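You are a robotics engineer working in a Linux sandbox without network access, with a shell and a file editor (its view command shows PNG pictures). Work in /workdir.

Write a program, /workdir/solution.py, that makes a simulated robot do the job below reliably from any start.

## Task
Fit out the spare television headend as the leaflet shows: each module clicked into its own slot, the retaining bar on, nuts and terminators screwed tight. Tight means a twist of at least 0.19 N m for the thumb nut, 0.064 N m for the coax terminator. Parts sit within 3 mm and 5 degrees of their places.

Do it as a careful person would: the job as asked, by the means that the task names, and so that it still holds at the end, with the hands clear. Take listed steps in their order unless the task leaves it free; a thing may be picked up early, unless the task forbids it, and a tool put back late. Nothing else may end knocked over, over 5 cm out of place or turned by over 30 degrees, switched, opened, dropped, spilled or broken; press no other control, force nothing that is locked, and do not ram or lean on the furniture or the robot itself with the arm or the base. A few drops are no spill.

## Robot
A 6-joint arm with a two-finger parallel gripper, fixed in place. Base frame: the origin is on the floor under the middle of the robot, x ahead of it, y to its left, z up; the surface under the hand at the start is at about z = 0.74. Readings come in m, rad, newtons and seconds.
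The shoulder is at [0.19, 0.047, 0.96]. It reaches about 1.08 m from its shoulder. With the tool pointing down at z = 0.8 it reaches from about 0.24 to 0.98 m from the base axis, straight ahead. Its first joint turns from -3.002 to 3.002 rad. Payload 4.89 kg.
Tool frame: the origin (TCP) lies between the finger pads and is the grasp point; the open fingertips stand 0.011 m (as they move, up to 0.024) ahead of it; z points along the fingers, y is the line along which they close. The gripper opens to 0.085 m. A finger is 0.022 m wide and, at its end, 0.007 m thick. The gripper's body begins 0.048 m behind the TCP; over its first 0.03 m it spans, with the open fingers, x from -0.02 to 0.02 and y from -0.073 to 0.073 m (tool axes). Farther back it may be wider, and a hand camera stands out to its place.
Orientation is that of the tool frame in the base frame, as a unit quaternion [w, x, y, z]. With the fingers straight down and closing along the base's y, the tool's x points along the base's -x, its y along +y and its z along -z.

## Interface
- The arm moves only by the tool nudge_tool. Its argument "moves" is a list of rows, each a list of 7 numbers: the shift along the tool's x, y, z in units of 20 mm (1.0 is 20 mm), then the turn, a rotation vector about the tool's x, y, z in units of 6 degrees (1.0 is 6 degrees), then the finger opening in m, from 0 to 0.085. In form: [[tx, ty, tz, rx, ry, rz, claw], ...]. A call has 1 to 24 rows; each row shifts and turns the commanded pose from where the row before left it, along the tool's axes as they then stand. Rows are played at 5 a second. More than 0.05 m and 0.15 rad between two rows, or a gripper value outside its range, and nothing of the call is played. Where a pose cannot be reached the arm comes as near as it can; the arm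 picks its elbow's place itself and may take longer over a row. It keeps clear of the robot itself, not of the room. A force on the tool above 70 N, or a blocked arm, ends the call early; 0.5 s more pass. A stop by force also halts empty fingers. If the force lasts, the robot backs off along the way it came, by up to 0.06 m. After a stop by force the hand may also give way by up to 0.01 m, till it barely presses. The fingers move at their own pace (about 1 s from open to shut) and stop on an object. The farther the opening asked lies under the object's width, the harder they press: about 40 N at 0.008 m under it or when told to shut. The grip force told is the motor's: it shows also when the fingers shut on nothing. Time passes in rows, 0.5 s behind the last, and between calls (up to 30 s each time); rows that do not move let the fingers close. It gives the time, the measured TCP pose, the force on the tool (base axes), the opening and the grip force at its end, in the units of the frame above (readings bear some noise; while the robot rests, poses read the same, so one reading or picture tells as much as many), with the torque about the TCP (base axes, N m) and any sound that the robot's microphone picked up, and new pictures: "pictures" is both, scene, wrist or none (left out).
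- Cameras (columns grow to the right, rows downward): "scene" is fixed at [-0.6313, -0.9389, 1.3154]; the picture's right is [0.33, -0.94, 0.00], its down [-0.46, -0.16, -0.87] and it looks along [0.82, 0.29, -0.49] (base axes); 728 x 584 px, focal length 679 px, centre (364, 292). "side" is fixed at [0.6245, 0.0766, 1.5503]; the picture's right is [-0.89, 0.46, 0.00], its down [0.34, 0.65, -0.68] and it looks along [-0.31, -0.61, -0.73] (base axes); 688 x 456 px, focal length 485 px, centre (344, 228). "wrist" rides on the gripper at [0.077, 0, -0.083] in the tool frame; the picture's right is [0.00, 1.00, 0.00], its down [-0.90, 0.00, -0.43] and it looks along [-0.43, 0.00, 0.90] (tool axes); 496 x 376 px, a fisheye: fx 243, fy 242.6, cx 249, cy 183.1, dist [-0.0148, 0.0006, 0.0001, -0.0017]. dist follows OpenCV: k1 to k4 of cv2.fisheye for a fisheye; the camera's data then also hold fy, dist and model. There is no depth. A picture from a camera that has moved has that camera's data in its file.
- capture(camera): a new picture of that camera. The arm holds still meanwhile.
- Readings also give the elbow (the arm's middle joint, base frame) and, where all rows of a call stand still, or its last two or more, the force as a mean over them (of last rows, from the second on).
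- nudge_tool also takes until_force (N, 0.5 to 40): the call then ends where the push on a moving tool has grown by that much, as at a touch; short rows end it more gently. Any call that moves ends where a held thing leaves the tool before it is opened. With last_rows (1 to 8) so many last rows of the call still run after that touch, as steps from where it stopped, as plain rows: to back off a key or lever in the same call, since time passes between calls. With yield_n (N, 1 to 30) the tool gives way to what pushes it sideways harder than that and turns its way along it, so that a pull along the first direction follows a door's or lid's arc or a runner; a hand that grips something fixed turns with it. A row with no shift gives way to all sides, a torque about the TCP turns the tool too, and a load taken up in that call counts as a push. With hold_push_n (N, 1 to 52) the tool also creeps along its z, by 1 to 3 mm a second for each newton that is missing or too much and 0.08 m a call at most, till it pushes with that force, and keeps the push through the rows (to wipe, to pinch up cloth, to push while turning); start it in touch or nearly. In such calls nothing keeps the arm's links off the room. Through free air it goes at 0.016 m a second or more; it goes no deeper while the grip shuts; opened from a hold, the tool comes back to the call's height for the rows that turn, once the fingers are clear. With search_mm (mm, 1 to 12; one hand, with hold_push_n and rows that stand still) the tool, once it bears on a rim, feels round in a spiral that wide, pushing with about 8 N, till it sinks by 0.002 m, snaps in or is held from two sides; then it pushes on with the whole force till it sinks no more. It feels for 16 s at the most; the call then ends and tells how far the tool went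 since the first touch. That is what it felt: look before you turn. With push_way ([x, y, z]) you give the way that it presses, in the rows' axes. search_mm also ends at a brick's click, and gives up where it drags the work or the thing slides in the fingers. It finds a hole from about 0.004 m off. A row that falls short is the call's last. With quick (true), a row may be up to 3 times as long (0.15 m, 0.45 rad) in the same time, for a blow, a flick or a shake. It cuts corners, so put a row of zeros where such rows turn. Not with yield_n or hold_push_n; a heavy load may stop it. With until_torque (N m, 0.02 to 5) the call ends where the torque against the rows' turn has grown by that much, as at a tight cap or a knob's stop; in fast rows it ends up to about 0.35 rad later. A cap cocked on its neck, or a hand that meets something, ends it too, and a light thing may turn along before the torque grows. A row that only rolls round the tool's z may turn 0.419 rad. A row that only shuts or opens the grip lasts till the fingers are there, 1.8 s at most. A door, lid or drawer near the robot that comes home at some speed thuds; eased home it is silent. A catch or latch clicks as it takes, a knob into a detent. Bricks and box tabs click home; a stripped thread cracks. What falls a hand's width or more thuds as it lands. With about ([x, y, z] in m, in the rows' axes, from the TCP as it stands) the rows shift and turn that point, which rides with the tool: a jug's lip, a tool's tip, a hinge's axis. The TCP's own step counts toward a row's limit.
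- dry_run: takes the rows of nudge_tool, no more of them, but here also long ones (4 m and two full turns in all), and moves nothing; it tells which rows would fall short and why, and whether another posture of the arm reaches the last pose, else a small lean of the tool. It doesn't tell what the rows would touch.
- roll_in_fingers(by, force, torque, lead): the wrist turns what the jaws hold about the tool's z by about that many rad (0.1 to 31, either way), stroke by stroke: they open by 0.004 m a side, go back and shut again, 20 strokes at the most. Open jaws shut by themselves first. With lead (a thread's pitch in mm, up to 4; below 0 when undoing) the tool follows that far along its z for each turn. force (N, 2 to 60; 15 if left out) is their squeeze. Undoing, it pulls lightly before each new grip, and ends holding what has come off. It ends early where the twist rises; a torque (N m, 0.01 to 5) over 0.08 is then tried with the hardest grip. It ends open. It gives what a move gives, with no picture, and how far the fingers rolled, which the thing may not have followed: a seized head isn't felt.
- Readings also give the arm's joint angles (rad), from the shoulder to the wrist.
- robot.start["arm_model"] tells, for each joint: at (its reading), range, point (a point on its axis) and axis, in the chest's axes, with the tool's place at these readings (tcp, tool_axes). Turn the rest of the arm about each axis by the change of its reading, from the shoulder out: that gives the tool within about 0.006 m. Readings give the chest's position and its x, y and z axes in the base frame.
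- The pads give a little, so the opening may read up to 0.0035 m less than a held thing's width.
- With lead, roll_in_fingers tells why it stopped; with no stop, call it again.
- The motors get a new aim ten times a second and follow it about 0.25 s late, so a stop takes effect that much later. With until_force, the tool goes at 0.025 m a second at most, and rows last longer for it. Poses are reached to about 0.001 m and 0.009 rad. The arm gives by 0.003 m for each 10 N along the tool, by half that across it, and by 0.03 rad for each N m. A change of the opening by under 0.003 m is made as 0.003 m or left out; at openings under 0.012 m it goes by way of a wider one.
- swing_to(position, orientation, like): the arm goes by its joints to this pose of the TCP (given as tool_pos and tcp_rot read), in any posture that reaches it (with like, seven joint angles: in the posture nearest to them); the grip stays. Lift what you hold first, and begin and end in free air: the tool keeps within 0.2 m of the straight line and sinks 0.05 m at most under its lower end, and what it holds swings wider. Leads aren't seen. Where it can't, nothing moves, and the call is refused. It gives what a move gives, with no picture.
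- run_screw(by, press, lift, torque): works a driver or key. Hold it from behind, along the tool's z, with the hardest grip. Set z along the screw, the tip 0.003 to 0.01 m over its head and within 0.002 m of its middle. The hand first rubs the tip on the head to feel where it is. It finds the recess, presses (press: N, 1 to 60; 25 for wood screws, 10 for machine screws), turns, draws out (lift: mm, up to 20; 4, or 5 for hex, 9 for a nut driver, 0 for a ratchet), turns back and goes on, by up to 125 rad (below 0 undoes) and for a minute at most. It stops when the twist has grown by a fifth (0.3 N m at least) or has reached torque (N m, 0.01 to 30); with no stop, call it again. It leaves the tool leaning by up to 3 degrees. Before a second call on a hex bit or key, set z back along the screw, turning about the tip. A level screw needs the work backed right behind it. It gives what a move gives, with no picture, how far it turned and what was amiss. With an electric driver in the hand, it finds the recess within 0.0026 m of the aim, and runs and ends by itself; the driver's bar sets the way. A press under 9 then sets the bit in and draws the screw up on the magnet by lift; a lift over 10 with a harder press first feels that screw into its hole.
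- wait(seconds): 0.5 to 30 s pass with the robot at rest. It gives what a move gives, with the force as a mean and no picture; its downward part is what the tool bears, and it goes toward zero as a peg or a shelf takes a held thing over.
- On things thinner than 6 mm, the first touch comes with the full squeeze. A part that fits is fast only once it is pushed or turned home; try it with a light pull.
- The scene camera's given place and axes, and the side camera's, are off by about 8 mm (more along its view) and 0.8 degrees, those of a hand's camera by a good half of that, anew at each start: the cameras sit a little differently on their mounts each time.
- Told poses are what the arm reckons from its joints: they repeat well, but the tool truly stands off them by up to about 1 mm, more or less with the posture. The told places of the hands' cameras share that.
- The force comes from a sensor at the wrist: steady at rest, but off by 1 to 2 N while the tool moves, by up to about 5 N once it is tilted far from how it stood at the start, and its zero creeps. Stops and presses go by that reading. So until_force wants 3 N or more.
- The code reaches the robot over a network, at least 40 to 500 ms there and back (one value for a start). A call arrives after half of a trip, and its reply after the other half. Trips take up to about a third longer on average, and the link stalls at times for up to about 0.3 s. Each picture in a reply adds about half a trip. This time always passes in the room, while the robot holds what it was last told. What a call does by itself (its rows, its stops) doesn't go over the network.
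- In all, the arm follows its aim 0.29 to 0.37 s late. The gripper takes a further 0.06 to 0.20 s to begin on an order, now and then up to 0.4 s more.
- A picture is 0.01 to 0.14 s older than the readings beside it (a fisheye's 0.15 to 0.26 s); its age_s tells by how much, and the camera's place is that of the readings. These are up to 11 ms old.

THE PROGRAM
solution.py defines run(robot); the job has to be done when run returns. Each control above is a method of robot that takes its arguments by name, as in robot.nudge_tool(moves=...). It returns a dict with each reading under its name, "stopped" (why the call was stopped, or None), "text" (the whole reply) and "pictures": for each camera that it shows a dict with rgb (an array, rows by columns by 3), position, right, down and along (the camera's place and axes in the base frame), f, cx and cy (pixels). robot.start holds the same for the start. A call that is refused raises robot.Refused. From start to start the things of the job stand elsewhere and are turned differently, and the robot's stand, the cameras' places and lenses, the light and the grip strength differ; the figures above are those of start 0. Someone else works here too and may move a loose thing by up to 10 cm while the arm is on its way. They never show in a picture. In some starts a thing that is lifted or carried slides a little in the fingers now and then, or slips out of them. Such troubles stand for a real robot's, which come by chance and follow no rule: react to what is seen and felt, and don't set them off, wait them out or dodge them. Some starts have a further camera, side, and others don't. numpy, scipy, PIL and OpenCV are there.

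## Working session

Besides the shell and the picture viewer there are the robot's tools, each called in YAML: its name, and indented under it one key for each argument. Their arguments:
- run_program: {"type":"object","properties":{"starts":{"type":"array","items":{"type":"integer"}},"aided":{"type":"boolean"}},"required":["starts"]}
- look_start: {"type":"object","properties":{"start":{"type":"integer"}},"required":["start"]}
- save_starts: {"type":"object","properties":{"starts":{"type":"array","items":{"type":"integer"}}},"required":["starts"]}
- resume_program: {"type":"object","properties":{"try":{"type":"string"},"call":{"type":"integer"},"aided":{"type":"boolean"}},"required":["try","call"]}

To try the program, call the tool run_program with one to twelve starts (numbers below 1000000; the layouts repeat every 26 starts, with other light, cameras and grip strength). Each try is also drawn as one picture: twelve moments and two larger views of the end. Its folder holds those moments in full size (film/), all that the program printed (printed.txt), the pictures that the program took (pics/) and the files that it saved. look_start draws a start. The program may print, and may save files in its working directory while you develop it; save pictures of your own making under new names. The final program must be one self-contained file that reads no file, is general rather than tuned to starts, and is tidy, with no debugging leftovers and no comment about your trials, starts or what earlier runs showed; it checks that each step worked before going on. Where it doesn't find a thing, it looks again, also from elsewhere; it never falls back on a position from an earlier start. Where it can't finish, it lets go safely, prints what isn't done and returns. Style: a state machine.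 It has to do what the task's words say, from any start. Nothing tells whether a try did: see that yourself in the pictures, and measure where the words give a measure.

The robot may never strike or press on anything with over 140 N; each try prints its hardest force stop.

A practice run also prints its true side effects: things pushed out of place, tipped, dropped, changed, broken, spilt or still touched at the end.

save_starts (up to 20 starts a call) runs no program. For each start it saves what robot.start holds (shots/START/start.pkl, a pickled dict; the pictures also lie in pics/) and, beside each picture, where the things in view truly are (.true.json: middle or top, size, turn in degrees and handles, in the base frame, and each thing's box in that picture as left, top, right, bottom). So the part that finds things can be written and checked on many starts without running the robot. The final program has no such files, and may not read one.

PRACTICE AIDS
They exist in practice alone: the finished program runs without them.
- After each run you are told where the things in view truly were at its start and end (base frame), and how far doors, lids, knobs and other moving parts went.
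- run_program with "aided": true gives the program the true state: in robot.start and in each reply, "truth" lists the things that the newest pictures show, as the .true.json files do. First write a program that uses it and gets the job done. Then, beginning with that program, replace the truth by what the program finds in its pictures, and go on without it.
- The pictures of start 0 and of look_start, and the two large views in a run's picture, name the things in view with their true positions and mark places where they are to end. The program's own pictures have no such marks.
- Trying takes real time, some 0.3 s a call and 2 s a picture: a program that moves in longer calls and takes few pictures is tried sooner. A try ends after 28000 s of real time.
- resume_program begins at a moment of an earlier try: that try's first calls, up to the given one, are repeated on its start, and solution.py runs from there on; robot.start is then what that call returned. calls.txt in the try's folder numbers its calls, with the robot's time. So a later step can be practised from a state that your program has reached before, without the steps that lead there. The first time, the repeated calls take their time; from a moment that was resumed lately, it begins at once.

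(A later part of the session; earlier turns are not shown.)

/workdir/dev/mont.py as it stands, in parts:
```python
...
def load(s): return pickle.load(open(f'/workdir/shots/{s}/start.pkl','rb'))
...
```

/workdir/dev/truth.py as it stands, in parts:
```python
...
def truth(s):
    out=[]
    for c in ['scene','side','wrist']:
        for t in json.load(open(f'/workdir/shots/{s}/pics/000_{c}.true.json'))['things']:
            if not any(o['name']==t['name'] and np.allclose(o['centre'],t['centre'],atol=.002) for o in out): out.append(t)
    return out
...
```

```bash
cd /workdir && cat dev/vis0.py dev/ba.py dev/c3.py dev/truth.py dev/tile.py dev/m_ch.py dev/m_mod.py
```

```text
import sys,json,glob,pickle; sys.path.insert(0,'/workdir/src'); sys.path.insert(0,'/workdir/dev')
from b_shape import *
from tile import tile
np.set_printoptions(suppress=True,linewidth=160,precision=4)
def loadpic(f):
    p=json.load(open(f[:-4]+'.json')); p['rgb']=cv2.imread(f)[:,:,::-1].copy(); return p
class V:
    off=0.5
    def __init__(s,p,corr=np.eye(4)):
        s.p=p; s.img=p['rgb'].astype(np.float32)
        s.told=np.eye(4); s.told[:3,:3]=Rotation.from_matrix(np.array([p['right'],p['down'],p['along']]).T).as_matrix(); s.told[:3,3]=p['position']
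        s.T=s.told@corr; s.k=np.array([p['f'],p.get('fy',p['f']),p['cx'],p['cy'],*p.get('dist',[0]*4)]); s.fish='dist' in p
    def pc(s,P,k=None):
        k=s.k if k is None else k
        if not s.fish: return P[...,:2]/P[...,2:]*k[:2]+k[2:4]
        r=np.maximum(np.hypot(P[...,0],P[...,1]),1e-9); th=np.arctan2(r,P[...,2]); t2=th*th
        d=th*(1+t2*(k[4]+t2*(k[5]+t2*(k[6]+t2*k[7]))))
        return P[...,:2]*(d/r)[...,None]*k[:2]+k[2:4]
    def project(s,P): return s.pc(apply(inv(s.T),P))
    def sample(s,uv,interp=cv2.INTER_CUBIC):
        return cv2.remap(s.img,uv.astype(np.float32),None,interp)
    def ortho(s,T,xr,yr,res=.25,grid=10):
        xs=np.arange(xr[0],xr[1],res); ys=np.arange(yr[1],yr[0],-res)
        X,Y=np.meshgrid(xs,ys); P=apply(T,np.stack([X,Y,0*X],-1)*MM)
        im=np.clip(s.sample(s.project(P)),0,255).astype(np.uint8)[:,:,::-1].copy()
        if grid:
            for x in range(int(np.ceil(xr[0]/grid))*grid,int(xr[1]),grid):
                u=int(round((x-xr[0])/res)); im[::4,min(u,im.shape[1]-1)]=(255,255,0)
                if x%(2*grid)==0: cv2.putText(im,str(x),(u+1,im.shape[0]-4),0,.4,(0,255,255),1,cv2.LINE_AA)
            for y in range(int(np.ceil(yr[0]/grid))*grid,int(yr[1]),grid):
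                v=int(round((yr[1]-y)/res)); im[min(v,im.shape[0]-1),::4]=(255,255,0)
                if y%(2*grid)==0: cv2.putText(im,str(y),(1,v-2),0,.4,(0,255,255),1,cv2.LINE_AA)
        return im
def views(run,ids,corr=np.eye(4),cam='wrist'): return [V(loadpic(f'/workdir/runs/{run}/pics/{i:03d}_{cam}.png'),corr) for i in ids]
from vis0 import *
FING=Shape(box(30,(38,62),(-45,14)),box(30,(-62,-38),(-45,14)),box(46,160,(-120,-26)))
from basic import X0
def measure(v,uv,n,reach):
    s=np.arange(-reach-1,reach+1.01,.25); t=np.stack([-n[:,1],n[:,0]],1)
    prof=sum(v.sample(uv[:,None]+s[None,:,None]*n[:,None]+k*t[:,None]) for k in(-1,0,1))/3
    g=np.linalg.norm(prof[:,4:]-prof[:,:-4],axis=2); sm=s[2:-2]
    g=cv2.GaussianBlur(g,(7,1),1.5)
    pk=(g[:,1:-1]>=g[:,:-2])&(g[:,1:-1]>g[:,2:])
    sc=np.where(pk,g[:,1:-1]*np.exp(-.5*(sm[1:-1]/reach*1.3)**2),0); i=sc.argmax(1)+1; r=np.arange(len(i))
    a,b,c=g[r,i-1],g[r,i],g[r,i+1]
    d=sm[i]+.25*.5*(a-c)/np.minimum(a-2*b+c,-1e-6)
    return d,np.where(sc.max(1)>0,b,0)
def stations(v,shape,T,occl=()):
    eye=apply(inv(T),v.T[:3,3]); dist=np.linalg.norm(eye-shape.centre)
    e,f=shape.outline(eye,dist*3/v.k[0]); P,t,o,front=shape.edge_points(eye,e,f)
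    W=apply(T,P); uv=v.project(W)
    h,w=v.img.shape[:2]
    ok=(uv[:,0]>6)&(uv[:,0]<w-6)&(uv[:,1]>6)&(uv[:,1]<h-6)
    if v.fish:
        ok&=np.hypot(uv[:,0]-249,uv[:,1]-183)<240
        G=v.told@inv(X0); ok&=~FING.blocks(apply(inv(G),v.T[:3,3]),apply(inv(G),W),.003)
    for S,TT in occl: ok&=~S.blocks(apply(inv(TT),v.T[:3,3]),apply(inv(TT),W),.002)
    tt=v.project(apply(T,P+t*1e-4))-uv; ok&=np.linalg.norm(tt,axis=1)>.25*1e-4*v.k[0]/dist
    tt=unit(tt); n=np.stack([-tt[:,1],tt[:,0]],1)
    return e[ok],f[ok],uv[ok],n[ok]
def ba(vs,par,free,build,place,reaches=(6,4,3,2,1.5,1.2),perview=None,verbose=True,occl=(),gmin=8):
    """par: dict; build(par)->Shape ; place(par)->T ; camera from par c0..c5, k0..k5"""
    k0=vs[0].k.copy()
    def setcam(p):
        C=pose(np.array([p.get(f'c{i}',0) for i in range(3)])*MM,np.array([p.get(f'c{i}',0) for i in range(3,6)])*MM)
        for j,v in enumerate(vs):
            v.T=shift(*[p.get(f'v{j}_{i}',0)*MM for i in range(3)])@v.told@C; v.k=k0.copy(); v.k[:2]+=p.get('df',0); v.k[2]+=p.get('dcx',0); v.k[3]+=p.get('dcy',0); v.k[4]+=p.get('dk',0)*.01
    free=list(free)
    if perview:
        for j in range(len(vs)):
            for i in range(3): par.setdefault(f'v{j}_{i}',0); free.append(f'v{j}_{i}')
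    for k in free: par.setdefault(k,0)
    for reach in reaches:
        setcam(par); S=build(par); T=place(par); obs=[]
        for v in vs:
            e,f,uv,n=stations(v,S,T,occl)
            if len(e)==0: obs.append((e,f,uv,n,np.zeros(0))); continue
            d,g=measure(v,uv,n,reach); obs.append((e,f,uv+d[:,None]*n,n,np.clip((g-gmin)/25,0,1)))
        def res(p):
            setcam(p); S=build(p); T=place(p); out=[]
            for v,(e,f,q,n,w) in zip(vs,obs):
                P=S.edge_points(apply(inv(T),v.T[:3,3]),e,f)[0]; out.append(np.sum((v.project(apply(T,P))-q)*n,1))
            return np.concatenate(out)
        w0=np.concatenate([o[4] for o in obs]); r=res(par)
        J=np.stack([(res({**par,k:par[k]+.01})-r)/.01 for k in free],1); J[np.abs(J)>30]=0
        x=np.zeros(len(free))
        pr=np.array([ (.3/perview)**2*30 if k[0]=='v' and '_' in k else 0 for k in free]); cur=np.array([par[k] for k in free])
        for it in range(8):
            e=r+J@x; w=w0/(1+(e/(reach*.25))**2)
            H=J.T@(J*w[:,None])+np.diag(pr)+np.eye(len(free))*.3; x=-np.linalg.solve(H,J.T@(w*r)+pr*cur)
        for k,dx in zip(free,x): par[k]+=dx
        e=r+J@x
    setcam(par)
    if verbose:
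        print('n',(w0>0).sum(),'med',np.median(np.abs(e[w0>0])).round(3))
        sd=np.sqrt(np.diag(np.linalg.inv(H)))*.3
        print(' '.join(f'{k}={par[k]:.2f}'+(f'(±{s:.1f})' if s>.1 else '') for k,s in zip(free,sd) if not(k[0]=='v' and '_' in k)))
        if perview: print('perview',np.array([[par[f'v{j}_{i}'] for i in range(3)] for j in range(len(vs))]).round(1).tolist())
    return par
def overlay(v,S,T,scale=3,margin=25):
    e,f,uv,n=stations(v,S,T)
    lo=np.maximum(uv.min(0).astype(int)-margin,0); hi=uv.max(0).astype(int)+margin
    im=cv2.resize(v.p['rgb'][lo[1]:hi[1],lo[0]:hi[0],::-1],None,fx=scale,fy=scale,interpolation=cv2.INTER_CUBIC)
    for p in (uv-lo+.5)*scale-.5:
        cv2.circle(im,tuple(np.round(p*16).astype(int)),12,(0,255,0),-1,cv2.LINE_AA,4)
    return im
from ba import *
par=pickle.load(open('/workdir/dev/ch_par.pkl','rb'))
CORR=pose(np.array([par[f'c{i}'] for i in range(3)])*MM,np.array([par[f'c{i}'] for i in range(3,6)])*MM)
CH=shift(.438+par['x']*MM,.438+par['y']*MM,.74)@rot_z(-45*DEG+par['a']*MM)
def vv(ids): return views('006_start3',ids,CORR)
import json, numpy as np, pickle
def truth(s):
    out=[]
    for c in ['scene','side','wrist']:
        for t in json.load(open(f'/workdir/shots/{s}/pics/000_{c}.true.json'))['things']:
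            if not any(o['name']==t['name'] and np.allclose(o['centre'],t['centre'],atol=.002) for o in out): out.append(t)
    return out
if __name__=='__main__':
  for s in range(26):
    T=truth(s)
    ch=[t for t in T if t['name']=='headend chassis'][0]
    a=np.radians(ch['yaw']); R=np.array([[np.cos(a),-np.sin(a)],[np.sin(a),np.cos(a)]]); c=np.array(ch['centre'][:2])
    print(s,'chassis',ch['centre'],ch['yaw'],'robot in ch',np.round(R.T@(-c),2), len(T))
    o=''
    for t in sorted(T,key=lambda t:t['name']):
        if t['name'] in('channel card','headend chassis'): continue
        p=R.T@(np.array(t['centre'][:2])-c)
        o+=f" {t['name'][:4]}({p[0]:.2f},{p[1]:.2f},{t['centre'][2]:.3f}|{(t['yaw']-ch['yaw']+180)%360-180:.0f},{t['tilt']}|r{np.hypot(*t['centre'][:2]):.2f})"
    print(o)
import sys, cv2, numpy as np
def tile(ims,cols,scale=1,out='/workdir/dev/a.png',labels=None):
    ims=[cv2.resize(i,None,fx=scale,fy=scale,interpolation=cv2.INTER_CUBIC if scale>1 else cv2.INTER_AREA) if scale!=1 else i.copy() for i in ims]
    h=max(i.shape[0] for i in ims); w=max(i.shape[1] for i in ims)
    ims=[cv2.copyMakeBorder(i,0,h-i.shape[0],0,w-i.shape[1],0) for i in ims]
    if labels:
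        for i,l in zip(ims,labels): cv2.putText(i,str(l),(4,16),0,.55,(0,255,255),1,cv2.LINE_AA)
    while len(ims)%cols: ims.append(np.zeros_like(ims[0]))
    cv2.imwrite(out,np.vstack([np.hstack(ims[i:i+cols]) for i in range(0,len(ims),cols)]))
if __name__=='__main__':
    fs=sys.argv[3:]
    tile([cv2.imread(f) for f in fs],int(sys.argv[1]),float(sys.argv[2]),labels=[f.split('/')[-1][:-4] for f in fs])
from ba import *
vs=views('006_start3',[2,4,7,9,12,16,18,21,23,26,28,30,33])
def build(p):
    H=p['H'];t=p['t']
    s=[box(p['L'],p['W'],(H-t,H)),box(p['wL'],p['wW'],(p['ft'],H-t)),box(p['fL'],p['fW'],(0,p['ft']))]
    for x in (p['s0'],p['s1']):
        s+=[cylinder(p['sd'],(H+p['wh'],p['sh']),(x,p['sy']),sides=12),cylinder(p['wd'],(H+p['wh']-1,H+p['wh']),(x,p['sy']))]
    for y in (p['py0'],p['py1']):
        s+=[cylinder(p['pd'],(H+2.5,p['ph']),(p['px'],y),sides=12),cylinder(p['hd'],(H,H+2.5),(0,0),sides=6,at=shift(p['px']*MM,y*MM)@rot_z(np.pi/2))]
    return Shape(*s)
def place(p): return shift(.438+p['x']*MM,.438+p['y']*MM,.74+p['z']*MM)@rot_z(-45*DEG+p['a']*MM)
par=pickle.load(open('/workdir/dev/ch_par.pkl','rb'))
par={k:v for k,v in par.items() if k[0]=='c'}
par.update(H=91,t=2,L=380,W=104,wL=380,wW=78,ft=4,fL=380,fW=104,x=-.5,y=-.6,z=0,a=1,s0=-175.2,s1=124.4,sy=-44,sd=5.5,sh=117,wd=15,wh=4,px=166.5,py0=-17,py1=25,pd=9,ph=104.5,hd=14)
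C=[f'c{i}' for i in range(6)]
F=C+['H','x','y','a','L','W','wL','wW','fL','fW','ft','t','dcx','dcy']
F+=['s0','s1','sy','sd','sh','wd','wh','px','py0','py1','pd','ph','hd']
ba(vs,par,F,build,place,(2,2,1.5,1.5,1.2))
ba(vs,par,F+['df','dk'],build,place,(1.5,1.2,1.2),perview=.3)
pickle.dump(par,open('/workdir/dev/ch_par.pkl','wb'))
tile([overlay(vs[i],build(par),place(par),3,8) for i in (8,11)],1)
from c3 import *
cam={k:par[k] for k in par if k[0]=='c' or k in('df','dcx','dcy','dk')}
YZ=frame([0,0,0],[0,0,1],[1,0,0])
def build(p):
    w=p['Wb']/2;H=p['Hb'];c=3
    s=[Prism(np.array([(-w+c,-H),(w-c,-H),(w,-H+c),(w,0),(-w,0),(-w,-H+c)])*MM,-p['T']/2*MM,p['T']/2*MM,at=YZ),box(p['Tf'],(p['f0'],p['f1']),(0,p['tf'])),
       box(p['th'],(p['h0'],p['h1']),(p['tf']-2,p['hh']),p['hb'])]
    if p['cl']>0: s+=[box(p['tc'],(p['k0'],p['k1']),(-p['Hb']-p['cl'],-p['Hb']))]
    return Shape(*s)
def lying(c,zaz,up,T):
    z=np.array([np.cos(zaz*DEG),np.sin(zaz*DEG),0]); y=np.cross(z,UP*up)
    F=frame([c[0],c[1],.74+T/2*MM],y,z); return F
out=[]
P=['x','y','z','ra','rb','rc']
def dp(p): return pose(np.array([p.get(k,0) for k in'xyz'])*MM,np.array([p.get(k,0) for k in('ra','rb','rc')])*MM)
for name,ids,T0,T,cl in [('power',[38,40,43,45,49,51,55],lying((.691,.008),1,1,45),45,8),('fan',[60,62,65,67,79,84,86,90],lying((.555,.136),123,1,35),35,8),('filler',[97,99,102,104,108,110],lying((.198,.501),-46,1,23),23,0),
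    ('blue',[26,33,102,104,125,128,130,133,136],shift(.288,.659,.799)@rot_z(-30*DEG),23,8),('yellow',[102,104,125,128,130,133,136],shift(.209,.704,.799)@rot_z(-30*DEG),23,8)]:
    p=dict(cam,T=T,Wb=72,Hb=72,Tf=T+2,f0=-48,f1=44,tf=2.5,th=14,h0=-4,h1=32,hh=27,hb=2.5,cl=cl,tc=4,k0=-3,k1=27.5)
    T0=T0@shift(0,.002,.0265 if cl else .0225)
    place=lambda p:T0@dp(p)
    vs=vv(ids); 
    print(name)
    oc=[(Shape(box(400,400,(-100,36))),shift(.256,.74,.74))] if name in('blue','yellow') else []
    ba(vs,p,P,build,place,(5,4,3,2),verbose=False,occl=oc)
    D=['T','Wb','f0','f1','th','h0','h1','hh','Tf']+(['Hb'] if not oc else [])+(['cl','k0','k1'] if cl and not oc else [])
    ba(vs,p,P+D,build,place,(2,2,1.5,1.5,1.2),occl=oc)
    Tm=place(p); print(Tm[:3,3],Tm[2,:3])
    out+=[overlay(vs[i],build(p),Tm,3,10) for i in ((1,-1) if not oc else (-2,-3))]
tile(out,5)
```

View /workdir/start0/pics/000_scene.png

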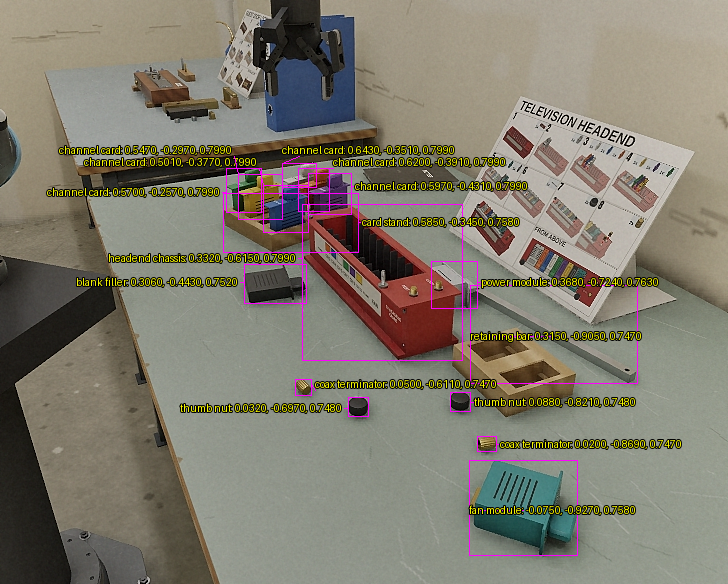

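View /workdir/start0/pics/000_side.png

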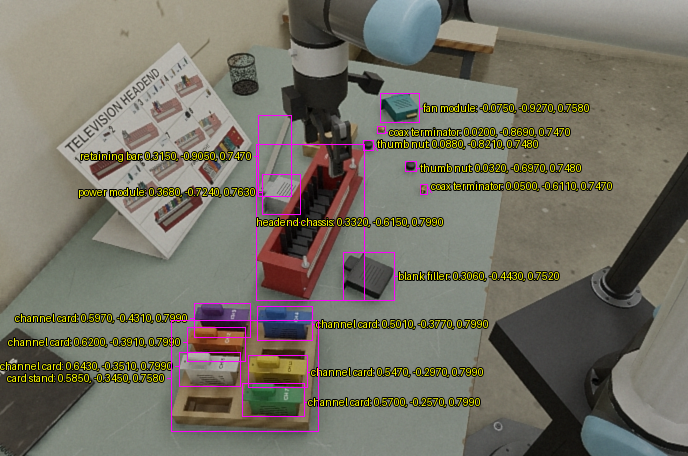

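```bash
cd /workdir && python3 dev/truth.py && cat shots/0/pics/000_side.true.json | head -c 1800; cat solution.py
```

```text
0 chassis [0.332, -0.615, 0.799] -135.0 robot in ch [-0.2  -0.67] 16
 blan(-0.10,-0.14,0.752|-100,89|r0.54) card(-0.37,-0.01,0.758|15,0|r0.68) coax(0.40,-0.04,0.747|79,90|r0.87) coax(0.20,-0.20,0.747|7,90|r0.61) fan (0.51,-0.07,0.758|-141,89|r0.93) powe(0.05,0.10,0.763|-93,89|r0.81) reta(0.22,0.19,0.747|-170,0|r0.96) thum(0.27,-0.15,0.748|42,0|r0.70) thum(0.32,-0.03,0.748|-141,0|r0.83)
1 chassis [0.368, -0.58, 0.799] -135.0 robot in ch [-0.15 -0.67] 15
 blan(-0.31,-0.21,0.752|-86,89|r0.48) coax(0.30,-0.04,0.747|101,90|r0.77) coax(0.14,-0.14,0.747|114,90|r0.61) fan (0.45,-0.04,0.758|67,89|r0.87) powe(0.21,0.17,0.763|-174,89|r0.91) reta(-0.08,-0.17,0.747|154,0|r0.50) thum(0.30,-0.13,0.748|-5,0|r0.71) thum(0.04,0.13,0.748|-93,0|r0.82)
2 chassis [0.403, -0.615, 0.799] -135.0 robot in ch [-0.15 -0.72] 16
 blan(-0.49,-0.01,0.752|25,89|r0.79) card(-0.32,0.05,0.758|-1,0|r0.79) coax(0.43,-0.00,0.747|-28,90|r0.92) coax(0.25,0.17,0.747|26,90|r0.97) fan (0.38,-0.17,0.758|169,89|r0.76) powe(0.21,-0.14,0.763|178,89|r0.68) reta(-0.05,0.17,0.747|-171,0|r0.89) thum(0.10,0.25,0.748|-90,0|r1.00) thum(0.11,-0.12,0.748|-39,0|r0.66)
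3 chassis [0.438, 0.438, 0.799] -45.0 robot in ch [-0.   -0.62] 16
 blan(-0.21,-0.13,0.752|179,89|r0.54) coax(0.25,0.18,0.747|179,90|r0.84) coax(0.20,-0.15,0.747|-19,90|r0.51) fan (0.30,-0.13,0.758|-12,89|r0.57) modu(0.30,0.07,0.758|0,0|r0.75) powe(0.48,-0.13,0.763|-134,89|r0.69) reta(0.00,0.14,0.747|-161,0|r0.76) thum(0.00,-0.09,0.748|-155,0|r0.53) thum(0.29,-0.04,0.748|-157,0|r0.65)
import sys; sys.path.insert(0,'/workdir/dev')
from basic import *
def run(robot):
    b=B(robot)
    CH=shift(.4376,.4373,.74)@rot_z(-45*DEG+.001)
    TOP=rot_z(np.pi/2)@DOWN   # tool x toward -y
    def up(h): b.line(shift(z=h)@b.aim)
    M=shift(.3026,.7763,.7995)@rot_z(-30*DEG)@shift(0,.002,.0265)
    G=shift(0,.013,.029)@TOP
    b.claw=.03; b.joint(shift(z=.06)@M@G); b.line(M@G,still=1)
    b.grip(0); up(.15); b.snap('held')
    S=CH@shift(-.099,.001,.091)
    b.joint(shift(z=.14)@S@G); b.line(shift(z=.085)@S@G,still=2); b.brief('over',S); b.snap('over')
    b.line(shift(z=.06)@S@G,step=.005,until_force=6); b.brief('in',S)
    b.line(shift(z=-.012)@S@G,step=.004,until_force=18); b.brief('in',S)
    for i in range(12):
        b.line(shift(z=-.002)@b.aim,still=2); b.brief('step',S)
        if b.l['contact_force'][2]>32: break
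    b.line(shift(z=.001)@b.T,still=2); b.brief('relax',S)
    b.grip(.017); b.brief('open',S); up(.06); b.snap('done')
    # bar
    Bar=shift(.5406,.5333,.747)@rot_z(-26.3*DEG)
    G=shift(z=.0195)@DOWN@rot_z(np.pi/2)@rot_z(np.pi/2)
    b.claw=.04; b.joint(shift(z=.15)@Bar@G); b.line(Bar@G,still=1); b.brief('at',Bar); b.grip(0); up(.17)
    S=CH@shift(-.02545,-.044,.102)
    b.joint(shift(z=.07)@S@G); b.line(shift(z=.028)@S@G,still=2); b.brief('over',S); b.snap('over')
    b.line(shift(z=-.004)@S@G,step=.003,until_force=5); b.brief('down',S); b.snap('down')
    b.play([],still=12,hold_push_n=8,search_mm=4); b.brief('search',S); b.snap('down'); b.snap('down','side')
    b.grip(.025); up(.08); b.snap('bar')
    # nut
    N=shift(.6142,.2064,.74)@rot_z(-45*DEG); G=shift(z=.028)@TOP
    b.claw=.045; b.joint(shift(z=.15)@N@G); b.line(N@G,still=1); b.brief('at',N); b.grip(0); b.brief('grip',N); up(.17); b.snap('nut')
    S=CH@shift(.1241,-.044,.109)
    b.joint(shift(z=.05)@S@G); b.line(shift(z=.014)@S@G,still=2); b.brief('over',S); b.snap('over')
    b.line(shift(z=-.004)@S@G,step=.002,until_force=4); b.brief('down',S)
    b.play([],still=6,hold_push_n=6,search_mm=3); b.brief('search',S); b.snap('down')
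    for i in range(4):
        b.l=robot.roll_in_fingers(by=12,torque=.25,lead=1.0); b.aim=b.T; b.brief('roll',S); print(b.l['text'].split('\n')[-3:],b.l['stopped'],file=b.f)
    b.snap('rolled')
    up(.06); b.snap('nut on')
    # terminator: z axis toward the closed end
    Tm=frame([.4722,.1921,.7475],[np.cos(26*DEG),np.sin(26*DEG),0],[np.cos(-64*DEG),np.sin(-64*DEG),0])@shift(z=-.010)
    print(Tm,file=b.f)
    sg=np.sign(Tm[2,0]); Tm=Tm@rot_z(0 if sg>0 else np.pi)
    G=shift(-.0062+.0078,0,.0175-.0078)@rot_y(45*DEG)@DOWN@rot_z(np.pi)@shift(z=-.024)
    if b.K.solve(Tm@G) is None or (Tm@G)[2,0]<0: G=G@rot_z(np.pi)
    print(Tm@G,file=b.f)
    b.claw=.035; b.joint(shift(z=.2)@Tm@G); b.line(Tm@G@shift(z=-.03)); b.line(Tm@G,still=1); b.brief('at'); b.grip(0); b.brief('grip'); up(.2); b.snap('term')
    b.save()Traceback (most recent call last):
  File "/workdir/dev/truth.py", line 11, in <module>
    ch=[t for t in T if t['name']=='headend chassis'][0]
       ~~~~~~~~~~~~~~~~~~~~~~~~~~~~~~~~~~~~~~~~~~~~~~^^^
IndexError: list index out of range
```

```bash
cd /workdir && cat > dev/lay.py <<'E'
from truth import *
for s in range(26):
    T=truth(s)
    ch=[t for t in T if t['name']=='headend chassis']
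    if ch: ch=ch[0]
    else: ch={'centre':[0,0,0],'yaw':0}
    a=np.radians(ch['yaw']); R=np.array([[np.cos(a),-np.sin(a)],[np.sin(a),np.cos(a)]]); c=np.array(ch['centre'][:2])
    o=f"{s} ch{ch['centre'][:2]} {ch['yaw']:.0f} rob{np.round(R.T@(-c),2)}"
    for t in sorted(T,key=lambda t:t['name']):
        if t['name'] in('channel card','headend chassis'): continue
        p=R.T@(np.array(t['centre'][:2])-c)*100
        o+=f" {t['name'][:3]}({p[0]:.0f},{p[1]:.0f}|{(t['yaw']-ch['yaw']+180)%360-180:.0f}|{100*np.hypot(t['centre'][0]-.06,t['centre'][1]):.0f})"
    print(o)
E
python3 dev/lay.py; cat shots/0/pics/000_side.true.json | head -c 900; python3 -c "
import pickle; s=pickle.load(open('shots/0/start.pkl','rb')); print(s.keys()); print(s['arm_model']); print(s['text'][:1500])"
```

```text
0 ch[0.332, -0.615] -135 rob[-0.2  -0.67] bla(-10,-14|-100|51) car(-37,-1|15|63) coa(40,-4|79|87) coa(20,-20|7|61) fan(51,-7|-141|94) pow(5,10|-93|79) ret(22,19|-170|94) thu(27,-15|42|70) thu(32,-3|-141|82)
1 ch[0.368, -0.58] -135 rob[-0.15 -0.67] bla(-31,-21|-86|43) coa(30,-4|101|77) coa(14,-14|114|59) fan(45,-4|67|87) pow(21,17|-174|89) ret(-8,-17|154|47) thu(30,-13|-5|71) thu(4,13|-93|79)
2 ch[0.403, -0.615] -135 rob[-0.15 -0.72] bla(-49,-1|25|74) car(-32,5|-1|74) coa(43,-0|-28|92) coa(25,17|26|96) fan(38,-17|169|76) pow(21,-14|178|67) ret(-5,17|-171|86) thu(10,25|-90|97) thu(11,-12|-39|64)
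3 ch[0.438, 0.438] -45 rob[-0.   -0.62] bla(-21,-13|179|52) coa(25,18|179|78) coa(20,-15|-19|45) fan(30,-13|-12|51) mod(30,7|0|70) pow(48,-13|-134|63) ret(0,14|-161|72) thu(0,-9|-155|49) thu(29,-4|-157|59)
4 ch[0, 0] 0 rob[0. 0.] bla(46,-32|140|51) car(63,-36|-137|68) coa(5,-83|105|83) coa(3,-88|-170|88) fan(19,-100|-124|100) pow(43,-89|-107|96) ret(65,-58|52|83) thu(23,-49|-160|52) thu(19,-81|-69|82)
5 ch[0.72, -0.2] -90 rob[-0.2  -0.72] bla(-10,11|126|78) car(-37,0|24|68) coa(52,-7|-179|93) coa(16,-11|-128|66) fan(50,6|-64|100) pow(32,-6|64|80) ret(-7,-19|-163|48) thu(31,-17|129|71) thu(44,-12|-170|84)
6 ch[0.368, -0.651] -135 rob[-0.2  -0.72] bla(-20,18|-100|86) coa(16,-15|-139|67) coa(30,-22|-85|71) fan(-1,17|147|88) pow(51,-8|-137|96) ret(-7,-23|-12|48) thu(22,-23|74|64) thu(33,-5|6|85)
7 ch[0, 0] 0 rob[0. 0.] bla(58,-15|-139|54) car(71,-25|-148|70) coa(51,-67|164|81) coa(50,-74|145|86) fan(20,-92|117|93) pow(32,-46|-158|53) ret(69,-58|55|85) thu(5,-70|25|70) thu(30,-65|35|69)
8 ch[0.67, 0.35] -90 rob[ 0.35 -0.67] bla(-18,-23|134|65) coa(36,25|67|86) coa(40,2|-61|63) fan(46,-10|29|52) pow(0,15|-158|84) ret(4,-26|-12|46) thu(27,-9|-13|53) thu(13,20|77|84)
9 ch[0.57, 0.25] -90 rob[ 0.25 -0.57] bla(-21,-21|108|55) car(-34,11|-1|85) coa(26,18|27|69) coa(32,-29|-17|23) fan(41,-9|-85|45) pow(13,17|60|69) ret(-14,-21|-156|49) thu(44,1|-159|56) thu(11,-11|-106|42)
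10 ch[0.62, -0.1] -90 rob[-0.1  -0.62] bla(-16,15|152|71) car(-37,5|-12|66) coa(24,16|-18|80) coa(21,-25|-157|44) fan(13,16|119|76) pow(47,11|28|88) ret(-1,-11|11|45) thu(10,-20|-143|41) thu(-4,10|147|67)
11 ch[0, 0] 0 rob[0. 0.] bla(27,71|105|74) coa(108,21|32|104) coa(73,6|-113|67) fan(77,18|-74|74) pow(98,13|-84|93) ret(61,41|-43|69) thu(63,25|85|62) thu(68,27|157|68)
12 ch[0.62, -0.3] -90 rob[-0.3  -0.62] bla(-18,14|71|71) coa(12,9|138|77) coa(42,-20|-4|80) fan(7,21|125|85) pow(31,20|-103|97) ret(6,-11|-180|58) thu(29,-7|-153|77) thu(30,-14|-169|73)
13 ch[0, 0] 0 rob[0. 0.] bla(52,-64|138|79) car(56,-32|-123|60) coa(24,-96|-54|98) coa(38,-85|34|91) fan(-1,-81|-114|81) pow(6,-98|-7|98) ret(22,-51|55|54) thu(12,-76|-100|76) thu(40,-69|135|77)
14 ch[0.77, -0.1] -90 rob[-0.1  -0.77] bla(-31,-14|-17|61) coa(15,13|-35|88) coa(44,-23|76|72) fan(38,-5|-39|82) pow(46,10|-149|98) ret(-4,-18|-7|54) thu(29,-22|6|62) thu(19,-15|-52|64)
15 ch[0, 0] 0 rob[0. 0.] bla(38,36|31|48) car(35,66|-29|72) coa(73,19|143|69) coa(76,6|99|70) fan(89,32|116|89) pow(61,6|-7|55) ret(37,31|121|44) thu(95,-3|-125|89) thu(83,7|96|77)
16 ch[0, 0] 0 rob[0. 0.] bla(28,-41|145|47) car(58,-27|-112|59) coa(19,-63|81|64) coa(31,-96|-127|99) fan(-4,-93|11|93) pow(2,-66|94|67) ret(54,-61|-132|77) thu(12,-53|90|53) thu(26,-98|-70|100)
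17 ch[0.439, -0.58] -135 rob[-0.1  -0.72] bla(-11,16|-21|84) coa(34,20|161|100) coa(24,26|-52|101) fan(43,-10|-73|81) pow(19,-13|28|64) ret(-8,-10|174|58) thu(41,7|-151|93) thu(33,-11|178|74)
18 ch[0.438, -0.651] -135 rob[-0.15 -0.77] bla(-11,-16|109|58) coa(48,-16|122|89) coa(30,-9|-104|81) fan(45,7|-125|103) pow(9,16|-70|93) ret(-4,-16|-166|59) thu(35,-5|136|87) thu(9,-25|112|56)
19 ch[0, 0] 0 rob[0. 0.] bla(76,-44|-127|83) car(65,-32|-125|67) coa(12,-71|93|71) coa(4,-93|51|93) fan(15,-58|-132|59) pow(21,-97|-54|98) ret(36,-53|-135|61) thu(42,-82|-102|90) thu(30,-51|-113|57)
20 ch[0, 0] 0 rob[0. 0.] bla(59,29|-15|61) coa(47,-52|96|66) coa(44,-14|-170|41) fan(85,-33|-109|86) pow(81,-18|152|77) ret(58,-22|-91|57) thu(91,-42|168|95) thu(50,-26|-108|51)
21 ch[0, 0] 0 rob[0. 0.] bla(74,-20|-110|71) coa(15,-74|-30|75) coa(2,-78|172|78) fan(20,-48|-146|50) pow(11,-65|139|65) ret(44,-37|51|53) thu(13,-79|115|79) thu(44,-91|53|99)
22 ch[0.439, -0.58] -135 rob[-0.1  -0.72] bla(-21,-9|-132|59) car(-35,6|30|77) coa(31,-20|179|66) coa(21,-16|-39|63) fan(47,7|28|97) pow(26,18|-177|95) ret(11,-21|-1|53) thu(26,-10|163|71) thu(10,12|20|84)
23 ch[0.439, -0.65] -135 rob[-0.15 -0.77] bla(0,-17|-79|59) car(-36,2|15|77) coa(14,-16|-70|65) coa(43,-14|-3|86) fan(46,5|57|102) pow(33,-12|-18|81) ret(8,-11|-1|67) thu(11,19|140|97) thu(-1,11|-117|86)
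24 ch[0.509, -0.58] -135 rob[-0.05 -0.77] bla(-52,-2|-107|82) coa(28,-8|-32|75) coa(13,11|123|87) fan(46,11|-140|100) pow(30,-22|-45|64) ret(-6,-14|2|59) thu(9,-26|137|51) thu(35,-6|34|80)
25 ch[0, 0] 0 rob[0. 0.] bla(60,-1|-76|54) coa(72,-51|167|83) fan(94,-19|-156|90) pow(94,-31|0|93) ret(59,-38|102|65) thu(67,-14|171|62) thu(87,-60|101|101)
{"time_s": 0.0, "things": [{"name": "retaining bar", "centre": [0.315, -0.905, 0.747], "size": [0.319, 0.015, 0.014], "yaw": 55.0, "tilt": 0, "foot_top_z": [0.74, 0.754], "box": [258, 115, 291, 196]}, {"name": "power module", "centre": [0.368, -0.724, 0.763], "size": [0.047, 0.092, 0.107], "yaw": 132.0, "tilt": 89, "foot_top_z": [0.738, 0.788], "box": [262, 174, 300, 214]}, {"name": "fan module", "centre": [-0.075, -0.927, 0.758], "size": [0.037, 0.092, 0.107], "yaw": 84.0, "tilt": 89, "foot_top_z": [0.738, 0.778], "box": [380, 93, 419, 122]}, {"name": "channel card", "centre": [0.62, -0.391, 0.799], "size": [0.025, 0.092, 0.107], "yaw": -120.0, "tilt": 0, "foot_top_z": [0.746, 0.853], "box": [187, 327, 245, 361]}, {"name": "channel card", "centre": [0.501, -0.377, 0.799], "size": [0.025, 0.092, 0.107], "yaw": -120.0, "tilt": 0, "foot_top_z": [0.746, 0.853], "box": [257, 306, 312, 340]},dict_keys(['stopped', 'text', 'time', 'tool_pos', 'tcp_rot', 'contact_force', 'moment', 'opening', 'grip_force', 'joint angles', 'elbow', 'chest position', 'chest axes', 'pictures', 'arm_model'])
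{'at': [-1.22557, 0.159, 0.0, 1.57778, 1.7387, 1.57062, -1.22609], 'range': [[-2.96706, 2.96706], [-1.65806, 1.95477], [0.0, 0.0], [0.03491, 2.86234], [-1.15192, 4.76475], [-2.96706, 2.96706], [-3.05433, 3.05433]], 'point': [[0.06, 0.0, 0.0], [0.1899, 0.0467, 0.0], [0.1899, 0.0467, 0.0], [0.0894, -0.061, 0.4196], [0.2202, -0.4248, 0.3549], [0.3397, -0.3818, 0.3549], [0.3736, -0.4761, 0.2551]], 'axis': [[0.0, 0.0, 1.0], [0.941, 0.3383, 0.0], [0.0, 0.0, 0.0], [0.941, 0.3383, 0.0], [-0.941, -0.3383, 0.0], [-0.3383, 0.941, -0.002], [0.0008, -0.0019, -1.0]], 'slides': [False, False, False, False, False, False, False], 'tcp': [0.3737, -0.4764, 0.1131], 'tool_axes': [[-1.0, -0.0004, -0.0008], [-0.0004, 1.0, -0.0019], [0.0008, -0.0019, -1.0]]}
time: 0.0
tool_pos: [0.374, -0.4763, 1.0731]
tcp_rot: [0.0, 0.0, 1.0, -0.001]
contact_force: [0.0, 0.0, 0.0]
moment: [0.0, 0.0, 0.0]
opening: 0.0851
grip_force: 0.0
joint angles: [-1.225, 0.159, 0.0, 1.578, 1.738, 1.571, -1.225]
elbow: [0.0888, -0.0609, 1.3802]
chest position: [-0.0, -0.0, 0.9599]
chest axes: [[1.0, 0.0002, 0.0], [-0.0002, 1.0, 0.0], [0.0, 0.0, 1.0]]
```

```bash
cd /workdir && ls runs/009_start3 runs/009_start3/pics | head -60; cat runs/009_start3/notes.txt | cut -c1-330; python3 - <<'E'
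import pickle,numpy as np
for s in range(26):
    d=pickle.load(open(f'shots/{s}/start.pkl','rb')); print(s,d['tool_pos'],d['tcp_rot'],d['chest position'],list(d['pictures']), np.round(d['pictures']['scene']['position'],2))
E
```

```text
runs/009_start3:
calls.txt
film
film.png
log.pkl
notes.txt
pics
printed.txt
solution.py

runs/009_start3/pics:
000_scene.json
000_scene.png
000_side.json
000_side.png
000_wrist.json
000_wrist.png
006_wrist.json
006_wrist.png
010_wrist.json
010_wrist.png
026_wrist.json
026_wrist.png
035_wrist.json
035_wrist.png
037_wrist.json
037_wrist.png
040_wrist.json
040_wrist.png
041_side.json
041_side.png
044_wrist.json
044_wrist.png
050_wrist.json
050_wrist.png
054_wrist.json
054_wrist.png
058_wrist.json
058_wrist.png
067_wrist.json
067_wrist.png
069_wrist.json
069_wrist.png
075_wrist.json
075_wrist.png
over t 11.5 p [  0.2  13.4 113.5] d [ 0.4  0.2 -0.5] F [0.04, -0.04, -1.54] M [0.02, 0.0, 0.03] o 0.012 g 35.8 stop  {}
in t 13.1 p [  0.2  12.7 102.7] d [0. 0. 0.] F [-0.9, -1.1, 0.3] M [0.03, 0.01, 0.01] o 0.012 g 35.7 stop stopped in row 5: the force on the tool chang {}
in t 18.0 p [-0.5 13.5 33.1] d [0. 0. 0.] F [-0.4, -0.1, 1.5] M [-0.03, 0.08, 0.03] o 0.012 g 36.3 stop stopped in row 22: the force on the tool chan {'heard': 'snap'}
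step t 19.3 p [-0.5 13.5 33.1] d [0. 0. 2.] F [-1.01, -0.45, 5.2] M [-0.02, -0.01, 0.01] o 0.012 g 35.8 stop  {}
step t 20.6 p [-0.5 13.5 33.1] d [0. 0. 4.] F [-1.79, -1.23, 9.74] M [0.11, -0.14, 0.01] o 0.012 g 35.9 stop  {}
step t 21.9 p [-0.5 13.5 33.1] d [0. 0. 6.] F [-2.61, -2.11, 14.01] M [0.2, -0.2, 0.0] o 0.012 g 35.9 stop  {}
step t 23.2 p [-0.5 13.5 33.1] d [0. 0. 8.] F [-3.41, -3.05, 18.42] M [0.17, -0.22, 0.01] o 0.012 g 35.3 stop  {}
step t 24.6 p [-0.4 13.4 33. ] d [ 0.  -0.1  9.9] F [-4.17, -3.88, 23.01] M [-0.08, 0.02, 0.01] o 0.012 g 36.1 stop  {}
step t 25.9 p [-0.5 13.3 33. ] d [-0.1 -0.1 11.9] F [-4.93, -4.72, 27.61] M [-0.25, 0.23, 0.01] o 0.012 g 35.6 stop  {}
step t 27.2 p [-0.5 13.3 33. ] d [-0.1 -0.1 13.9] F [-5.68, -5.49, 31.87] M [-0.12, 0.07, 0.02] o 0.012 g 35.4 stop  {}
relax t 28.5 p [-0.5 13.3 33. ] d [ 0.  0. -1.] F [-0.29, 0.2, -0.35] M [-0.01, -0.06, 0.02] o 0.012 g 36.2 stop  {}
open t 29.6 p [-0.7 12.5 33.9] d [-0.7 -0.4 -0.1] F [-0.22, 0.02, -0.37] M [-0.02, -0.02, 0.01] o 0.0173 g 0.0 stop  {}
at t 36.1 p [ 0.2  0.2 20.7] d [0.3 0.1 1.2] F [-0.1, -0.1, 0.5] M [0.02, -0.03, 0.04] o 0.0403 g 0.0 stop  {}
over t 42.7 p [ 0.4 -0.4 47.7] d [-0.  -0.5  0.2] F [0.06, -0.02, -1.41] M [0.01, -0.04, 0.02] o 0.0152 g 35.7 stop  {}
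down t 45.2 p [ 0.9  0.3 28.4] d [0. 0. 0.] F [0.1, 0.3, -2.3] M [0.0, -0.06, -0.07] o 0.0147 g 35.9 stop stopped in row 9: the force on the tool chang {}
search t 51.5 p [-0.8  2.  21.5] d [0. 0. 0.] F [0.6, 0.85, 5.42] M [0.08, -0.05, -0.01] o 0.0152 g 36.3 stop stopped in row 12: it sank and bears again, o {'the tool went since the first touch': [0.0002, 0.002, -0.0001]}
at t 58.9 p [-0.1  0.1 28. ] d [0.  0.2 0. ] F [0.0, 0.0, 0.3] M [0.01, 0.01, 0.01] o 0.0448 g 0.1 stop  {}
grip t 60.4 p [-0.1  0.1 28. ] d [0.  0.2 0. ] F [-0.04, -0.14, 0.39] M [0.08, -0.01, 0.01] o 0.0243 g 35.8 stop  {}
over t 65.0 p [-0.4  0.2 41.7] d [-0.2  0.4 -0.3] F [0.42, 0.24, -0.25] M [0.04, 0.02, 0.02] o 0.0243 g 35.3 stop  {}
down t 66.8 p [-0.6 -0.  34.9] d [0. 0. 0.] F [-0.4, -0.4, 0.7] M [0.03, 0.01, 0.03] o 0.0243 g 36.0 stop stopped in row 6: the force on the tool chang {}
search t 71.2 p [-0.6 -0.  34.9] d [0. 0. 0.] F [-0.69, -1.04, 5.91] M [0.04, -0.08, 0.01] o 0.0243 g 35.9 stop stopped in row 6: it sank and bears again, or {'the tool went since the first touch': [-0.0001, -0.0001, 0.0]}
roll t 114.1 p [-0.2  0.2 34.1] d [0. 0. 0.] F [0.18, -0.11, 0.07] M [0.0, 0.04, 0.0] o 0.0365 g 0.0 stop  {'fingers rolled': 12.008, 'strokes': 5}
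['chest axes: [[1.0, 0.0, 0.0], [0.0, 1.0, 0.0], [0.0, 0.0, 1.0]]', 'fingers rolled: 12.008', 'strokes: 5'] None
roll t 166.1 p [-1.   0.4 32.2] d [0. 0. 0.] F [0.3, -0.1, -0.07] M [0.03, -0.02, 0.0] o 0.0365 g 0.1 stop  {'fingers rolled': 12.008, 'strokes': 5}
['chest axes: [[1.0, 0.0, 0.0], [0.0, 1.0, 0.0], [0.0, 0.0, 1.0]]', 'fingers rolled: 12.008', 'strokes: 5'] None
roll t 219.8 p [-0.5  1.4 31. ] d [0. 0. 0.] F [-0.13, -0.17, 0.25] M [0.0, -0.05, -0.01] o 0.0365 g 0.0 stop  {'fingers rolled': 12.008, 'strokes': 5}
['chest axes: [[1.0, 0.0, 0.0], [0.0, 1.0, 0.0], [0.0, 0.0, 1.0]]', 'fingers rolled: 12.008', 'strokes: 5'] None
roll t 245.0 p [-0.9  1.2 31.1] d [0. 0. 0.] F [0.11, 0.07, 0.32] M [-0.02, -0.02, 0.02] o 0.0371 g 0.1 stop the twist at the wrist rose to the torque ask {'fingers rolled': 1.937, 'strokes': 4}
['fingers rolled: 1.937', 'strokes: 4', 'stopped: the twist at the wrist rose to the torque asked for'] the twist at the wrist rose to the torque asked for
[[ 0.      0.8988  0.4384  0.4678]
 [ 0.      0.4384 -0.8988  0.2011]
 [-1.      0.      0.      0.7475]
 [ 0.      0.      0.      1.    ]]
[[-0.31    0.8988 -0.31    0.4795]
 [ 0.6355  0.4384  0.6355  0.1771]
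 [ 0.7071 -0.     -0.7071  0.7661]
 [ 0.      0.      0.      1.    ]]
at t 252.5 p [479.3 177.6 766.1] d [-0.2  0.5  0. ] F [1.9, -1.9, -0.5] M [0.27, 0.25, 0.13] o 0.0347 g 0.1 stop  {}
grip t 254.2 p [479.4 177.5 766.1] d [-0.1  0.4  0. ] F [1.87, -1.47, -0.69] M [0.22, 0.25, 0.14] o 0.0147 g 36.2 stop  {}
0 [0.374, -0.4763, 1.0731] [0.0, 0.0, 1.0, -0.001] [-0.0, -0.0, 0.9599] ['scene', 'wrist', 'side'] [-0.63 -0.94  1.32]
1 [0.1356, -0.5052, 1.0966] [-0.001, -0.001, 1.0, -0.001] [-0.0001, 0.0, 0.9601] ['scene', 'wrist', 'side'] [-0.58 -1.02  1.09]
2 [0.4555, -0.4344, 1.1118] [0.0, 0.0, 1.0, 0.0] [-0.0, 0.0001, 0.9602] ['scene', 'wrist', 'side'] [-0.47 -0.83  1.14]
3 [0.4714, 0.3735, 1.0908] [0.0, 0.0, 1.0, 0.0] [0.0, -0.0001, 0.9599] ['scene', 'wrist', 'side'] [ 0.93 -0.42  1.19]
4 [0.5467, -0.1377, 1.0956] [0.0, 0.0, 1.0, 0.0] [-0.0, 0.0001, 0.9601] ['scene', 'wrist', 'side'] [0.84 0.22 1.23]
5 [0.5222, -0.0887, 1.017] [-0.001, 0.0, 1.0, 0.0] [-0.0002, 0.0001, 0.96] ['scene', 'wrist', 'side'] [ 0.31 -1.15  1.3 ]
6 [0.276, -0.3983, 1.0985] [0.0, 0.0, 1.0, 0.0] [-0.0, -0.0, 0.9599] ['scene', 'wrist', 'side'] [-0.58 -0.96  1.33]
7 [0.5809, -0.0504, 1.0234] [0.001, 0.0, 1.0, 0.0] [-0.0001, 0.0, 0.9601] ['scene', 'wrist', 'side'] [0.85 0.37 1.18]
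8 [0.3643, 0.3397, 1.0408] [0.001, 0.0, 1.0, 0.0] [-0.0001, 0.0001, 0.9601] ['scene', 'wrist', 'side'] [ 0.22 -0.92  1.37]
9 [0.402, 0.4896, 1.0567] [0.0, 0.001, 1.0, 0.0] [0.0001, 0.0001, 0.9601] ['scene', 'wrist', 'side'] [ 0.04 -0.57  1.13]
10 [0.4694, -0.0294, 1.024] [0.0, 0.0, 1.0, 0.0] [0.0001, 0.0, 0.9599] ['scene', 'wrist', 'side'] [0.07 0.66 1.32]
11 [0.4882, 0.2425, 1.1188] [0.001, -0.001, 1.0, 0.0] [-0.0001, 0.0001, 0.96] ['scene', 'wrist', 'side'] [ 0.55 -0.57  1.24]
12 [0.3956, -0.3435, 1.0934] [0.001, 0.0, 1.0, 0.0] [0.0001, 0.0002, 0.9601] ['scene', 'wrist', 'side'] [ 0.42 -1.2   1.14]
13 [0.558, -0.1352, 1.0228] [0.0, 0.0, 1.0, 0.0] [-0.0001, -0.0, 0.9599] ['scene', 'wrist', 'side'] [-0.59 -0.96  1.28]
14 [0.6088, -0.1007, 1.0795] [0.0, 0.0, 1.0, 0.0] [-0.0002, 0.0001, 0.9598] ['scene', 'wrist', 'side'] [ 0.26 -0.98  1.31]
15 [0.2558, 0.4838, 1.0716] [0.0, 0.0, 1.0, 0.0] [0.0, -0.0001, 0.9598] ['scene', 'wrist', 'side'] [ 0.72 -0.63  1.29]
16 [0.6264, -0.1478, 1.0319] [0.0, -0.001, 1.0, 0.001] [-0.0, -0.0, 0.9602] ['scene', 'wrist', 'side'] [-0.61 -0.99  1.23]
17 [0.1539, -0.5392, 1.1022] [0.0, 0.0, 1.0, -0.001] [-0.0, -0.0001, 0.9601] ['scene', 'wrist', 'side'] [-0.82 -0.9   1.16]
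18 [0.1675, -0.5352, 1.0252] [0.0, 0.0, 1.0, 0.0] [0.0001, 0.0001, 0.9599] ['scene', 'wrist', 'side'] [-0.4  -1.22  1.16]
19 [0.5917, -0.0176, 1.0726] [0.0, -0.001, 1.0, 0.001] [-0.0002, -0.0002, 0.9598] ['scene', 'wrist', 'side'] [0.92 0.31 1.11]
20 [0.4111, 0.2864, 1.0857] [0.0, 0.0, 1.0, 0.0] [0.0, 0.0002, 0.9599] ['scene', 'wrist', 'side'] [ 0.32 -0.97  1.09]
21 [0.5575, 0.0524, 1.0628] [-0.001, 0.0, 1.0, 0.0] [0.0, 0.0, 0.9599] ['scene', 'wrist', 'side'] [-0.77 -0.91  1.46]
22 [0.458, -0.4557, 1.0588] [0.0, -0.001, 1.0, 0.0] [0.0001, 0.0001, 0.96] ['scene', 'wrist', 'side'] [-0.42 -1.19  1.09]
23 [0.4096, -0.4699, 1.0223] [0.0, -0.001, 1.0, 0.0] [0.0001, 0.0, 0.96] ['scene', 'wrist', 'side'] [-0.56 -0.9   1.17]
24 [0.2074, -0.3991, 1.048] [0.0, 0.0, 1.0, 0.001] [0.0001, 0.0, 0.9598] ['scene', 'wrist', 'side'] [-0.57 -0.76  1.13]
25 [0.4189, 0.3616, 1.054] [0.0, 0.0, 1.0, 0.0] [0.0002, 0.0001, 0.96] ['scene', 'wrist', 'side'] [ 0.07 -0.9   1.13]
```

```bash
cd /workdir && python3 dev/tile.py 4 1 runs/006_start3/pics/{002,007,016,038,043,060,079,084,097,115,125,140}_wrist.png
```

```text
(no output)
```

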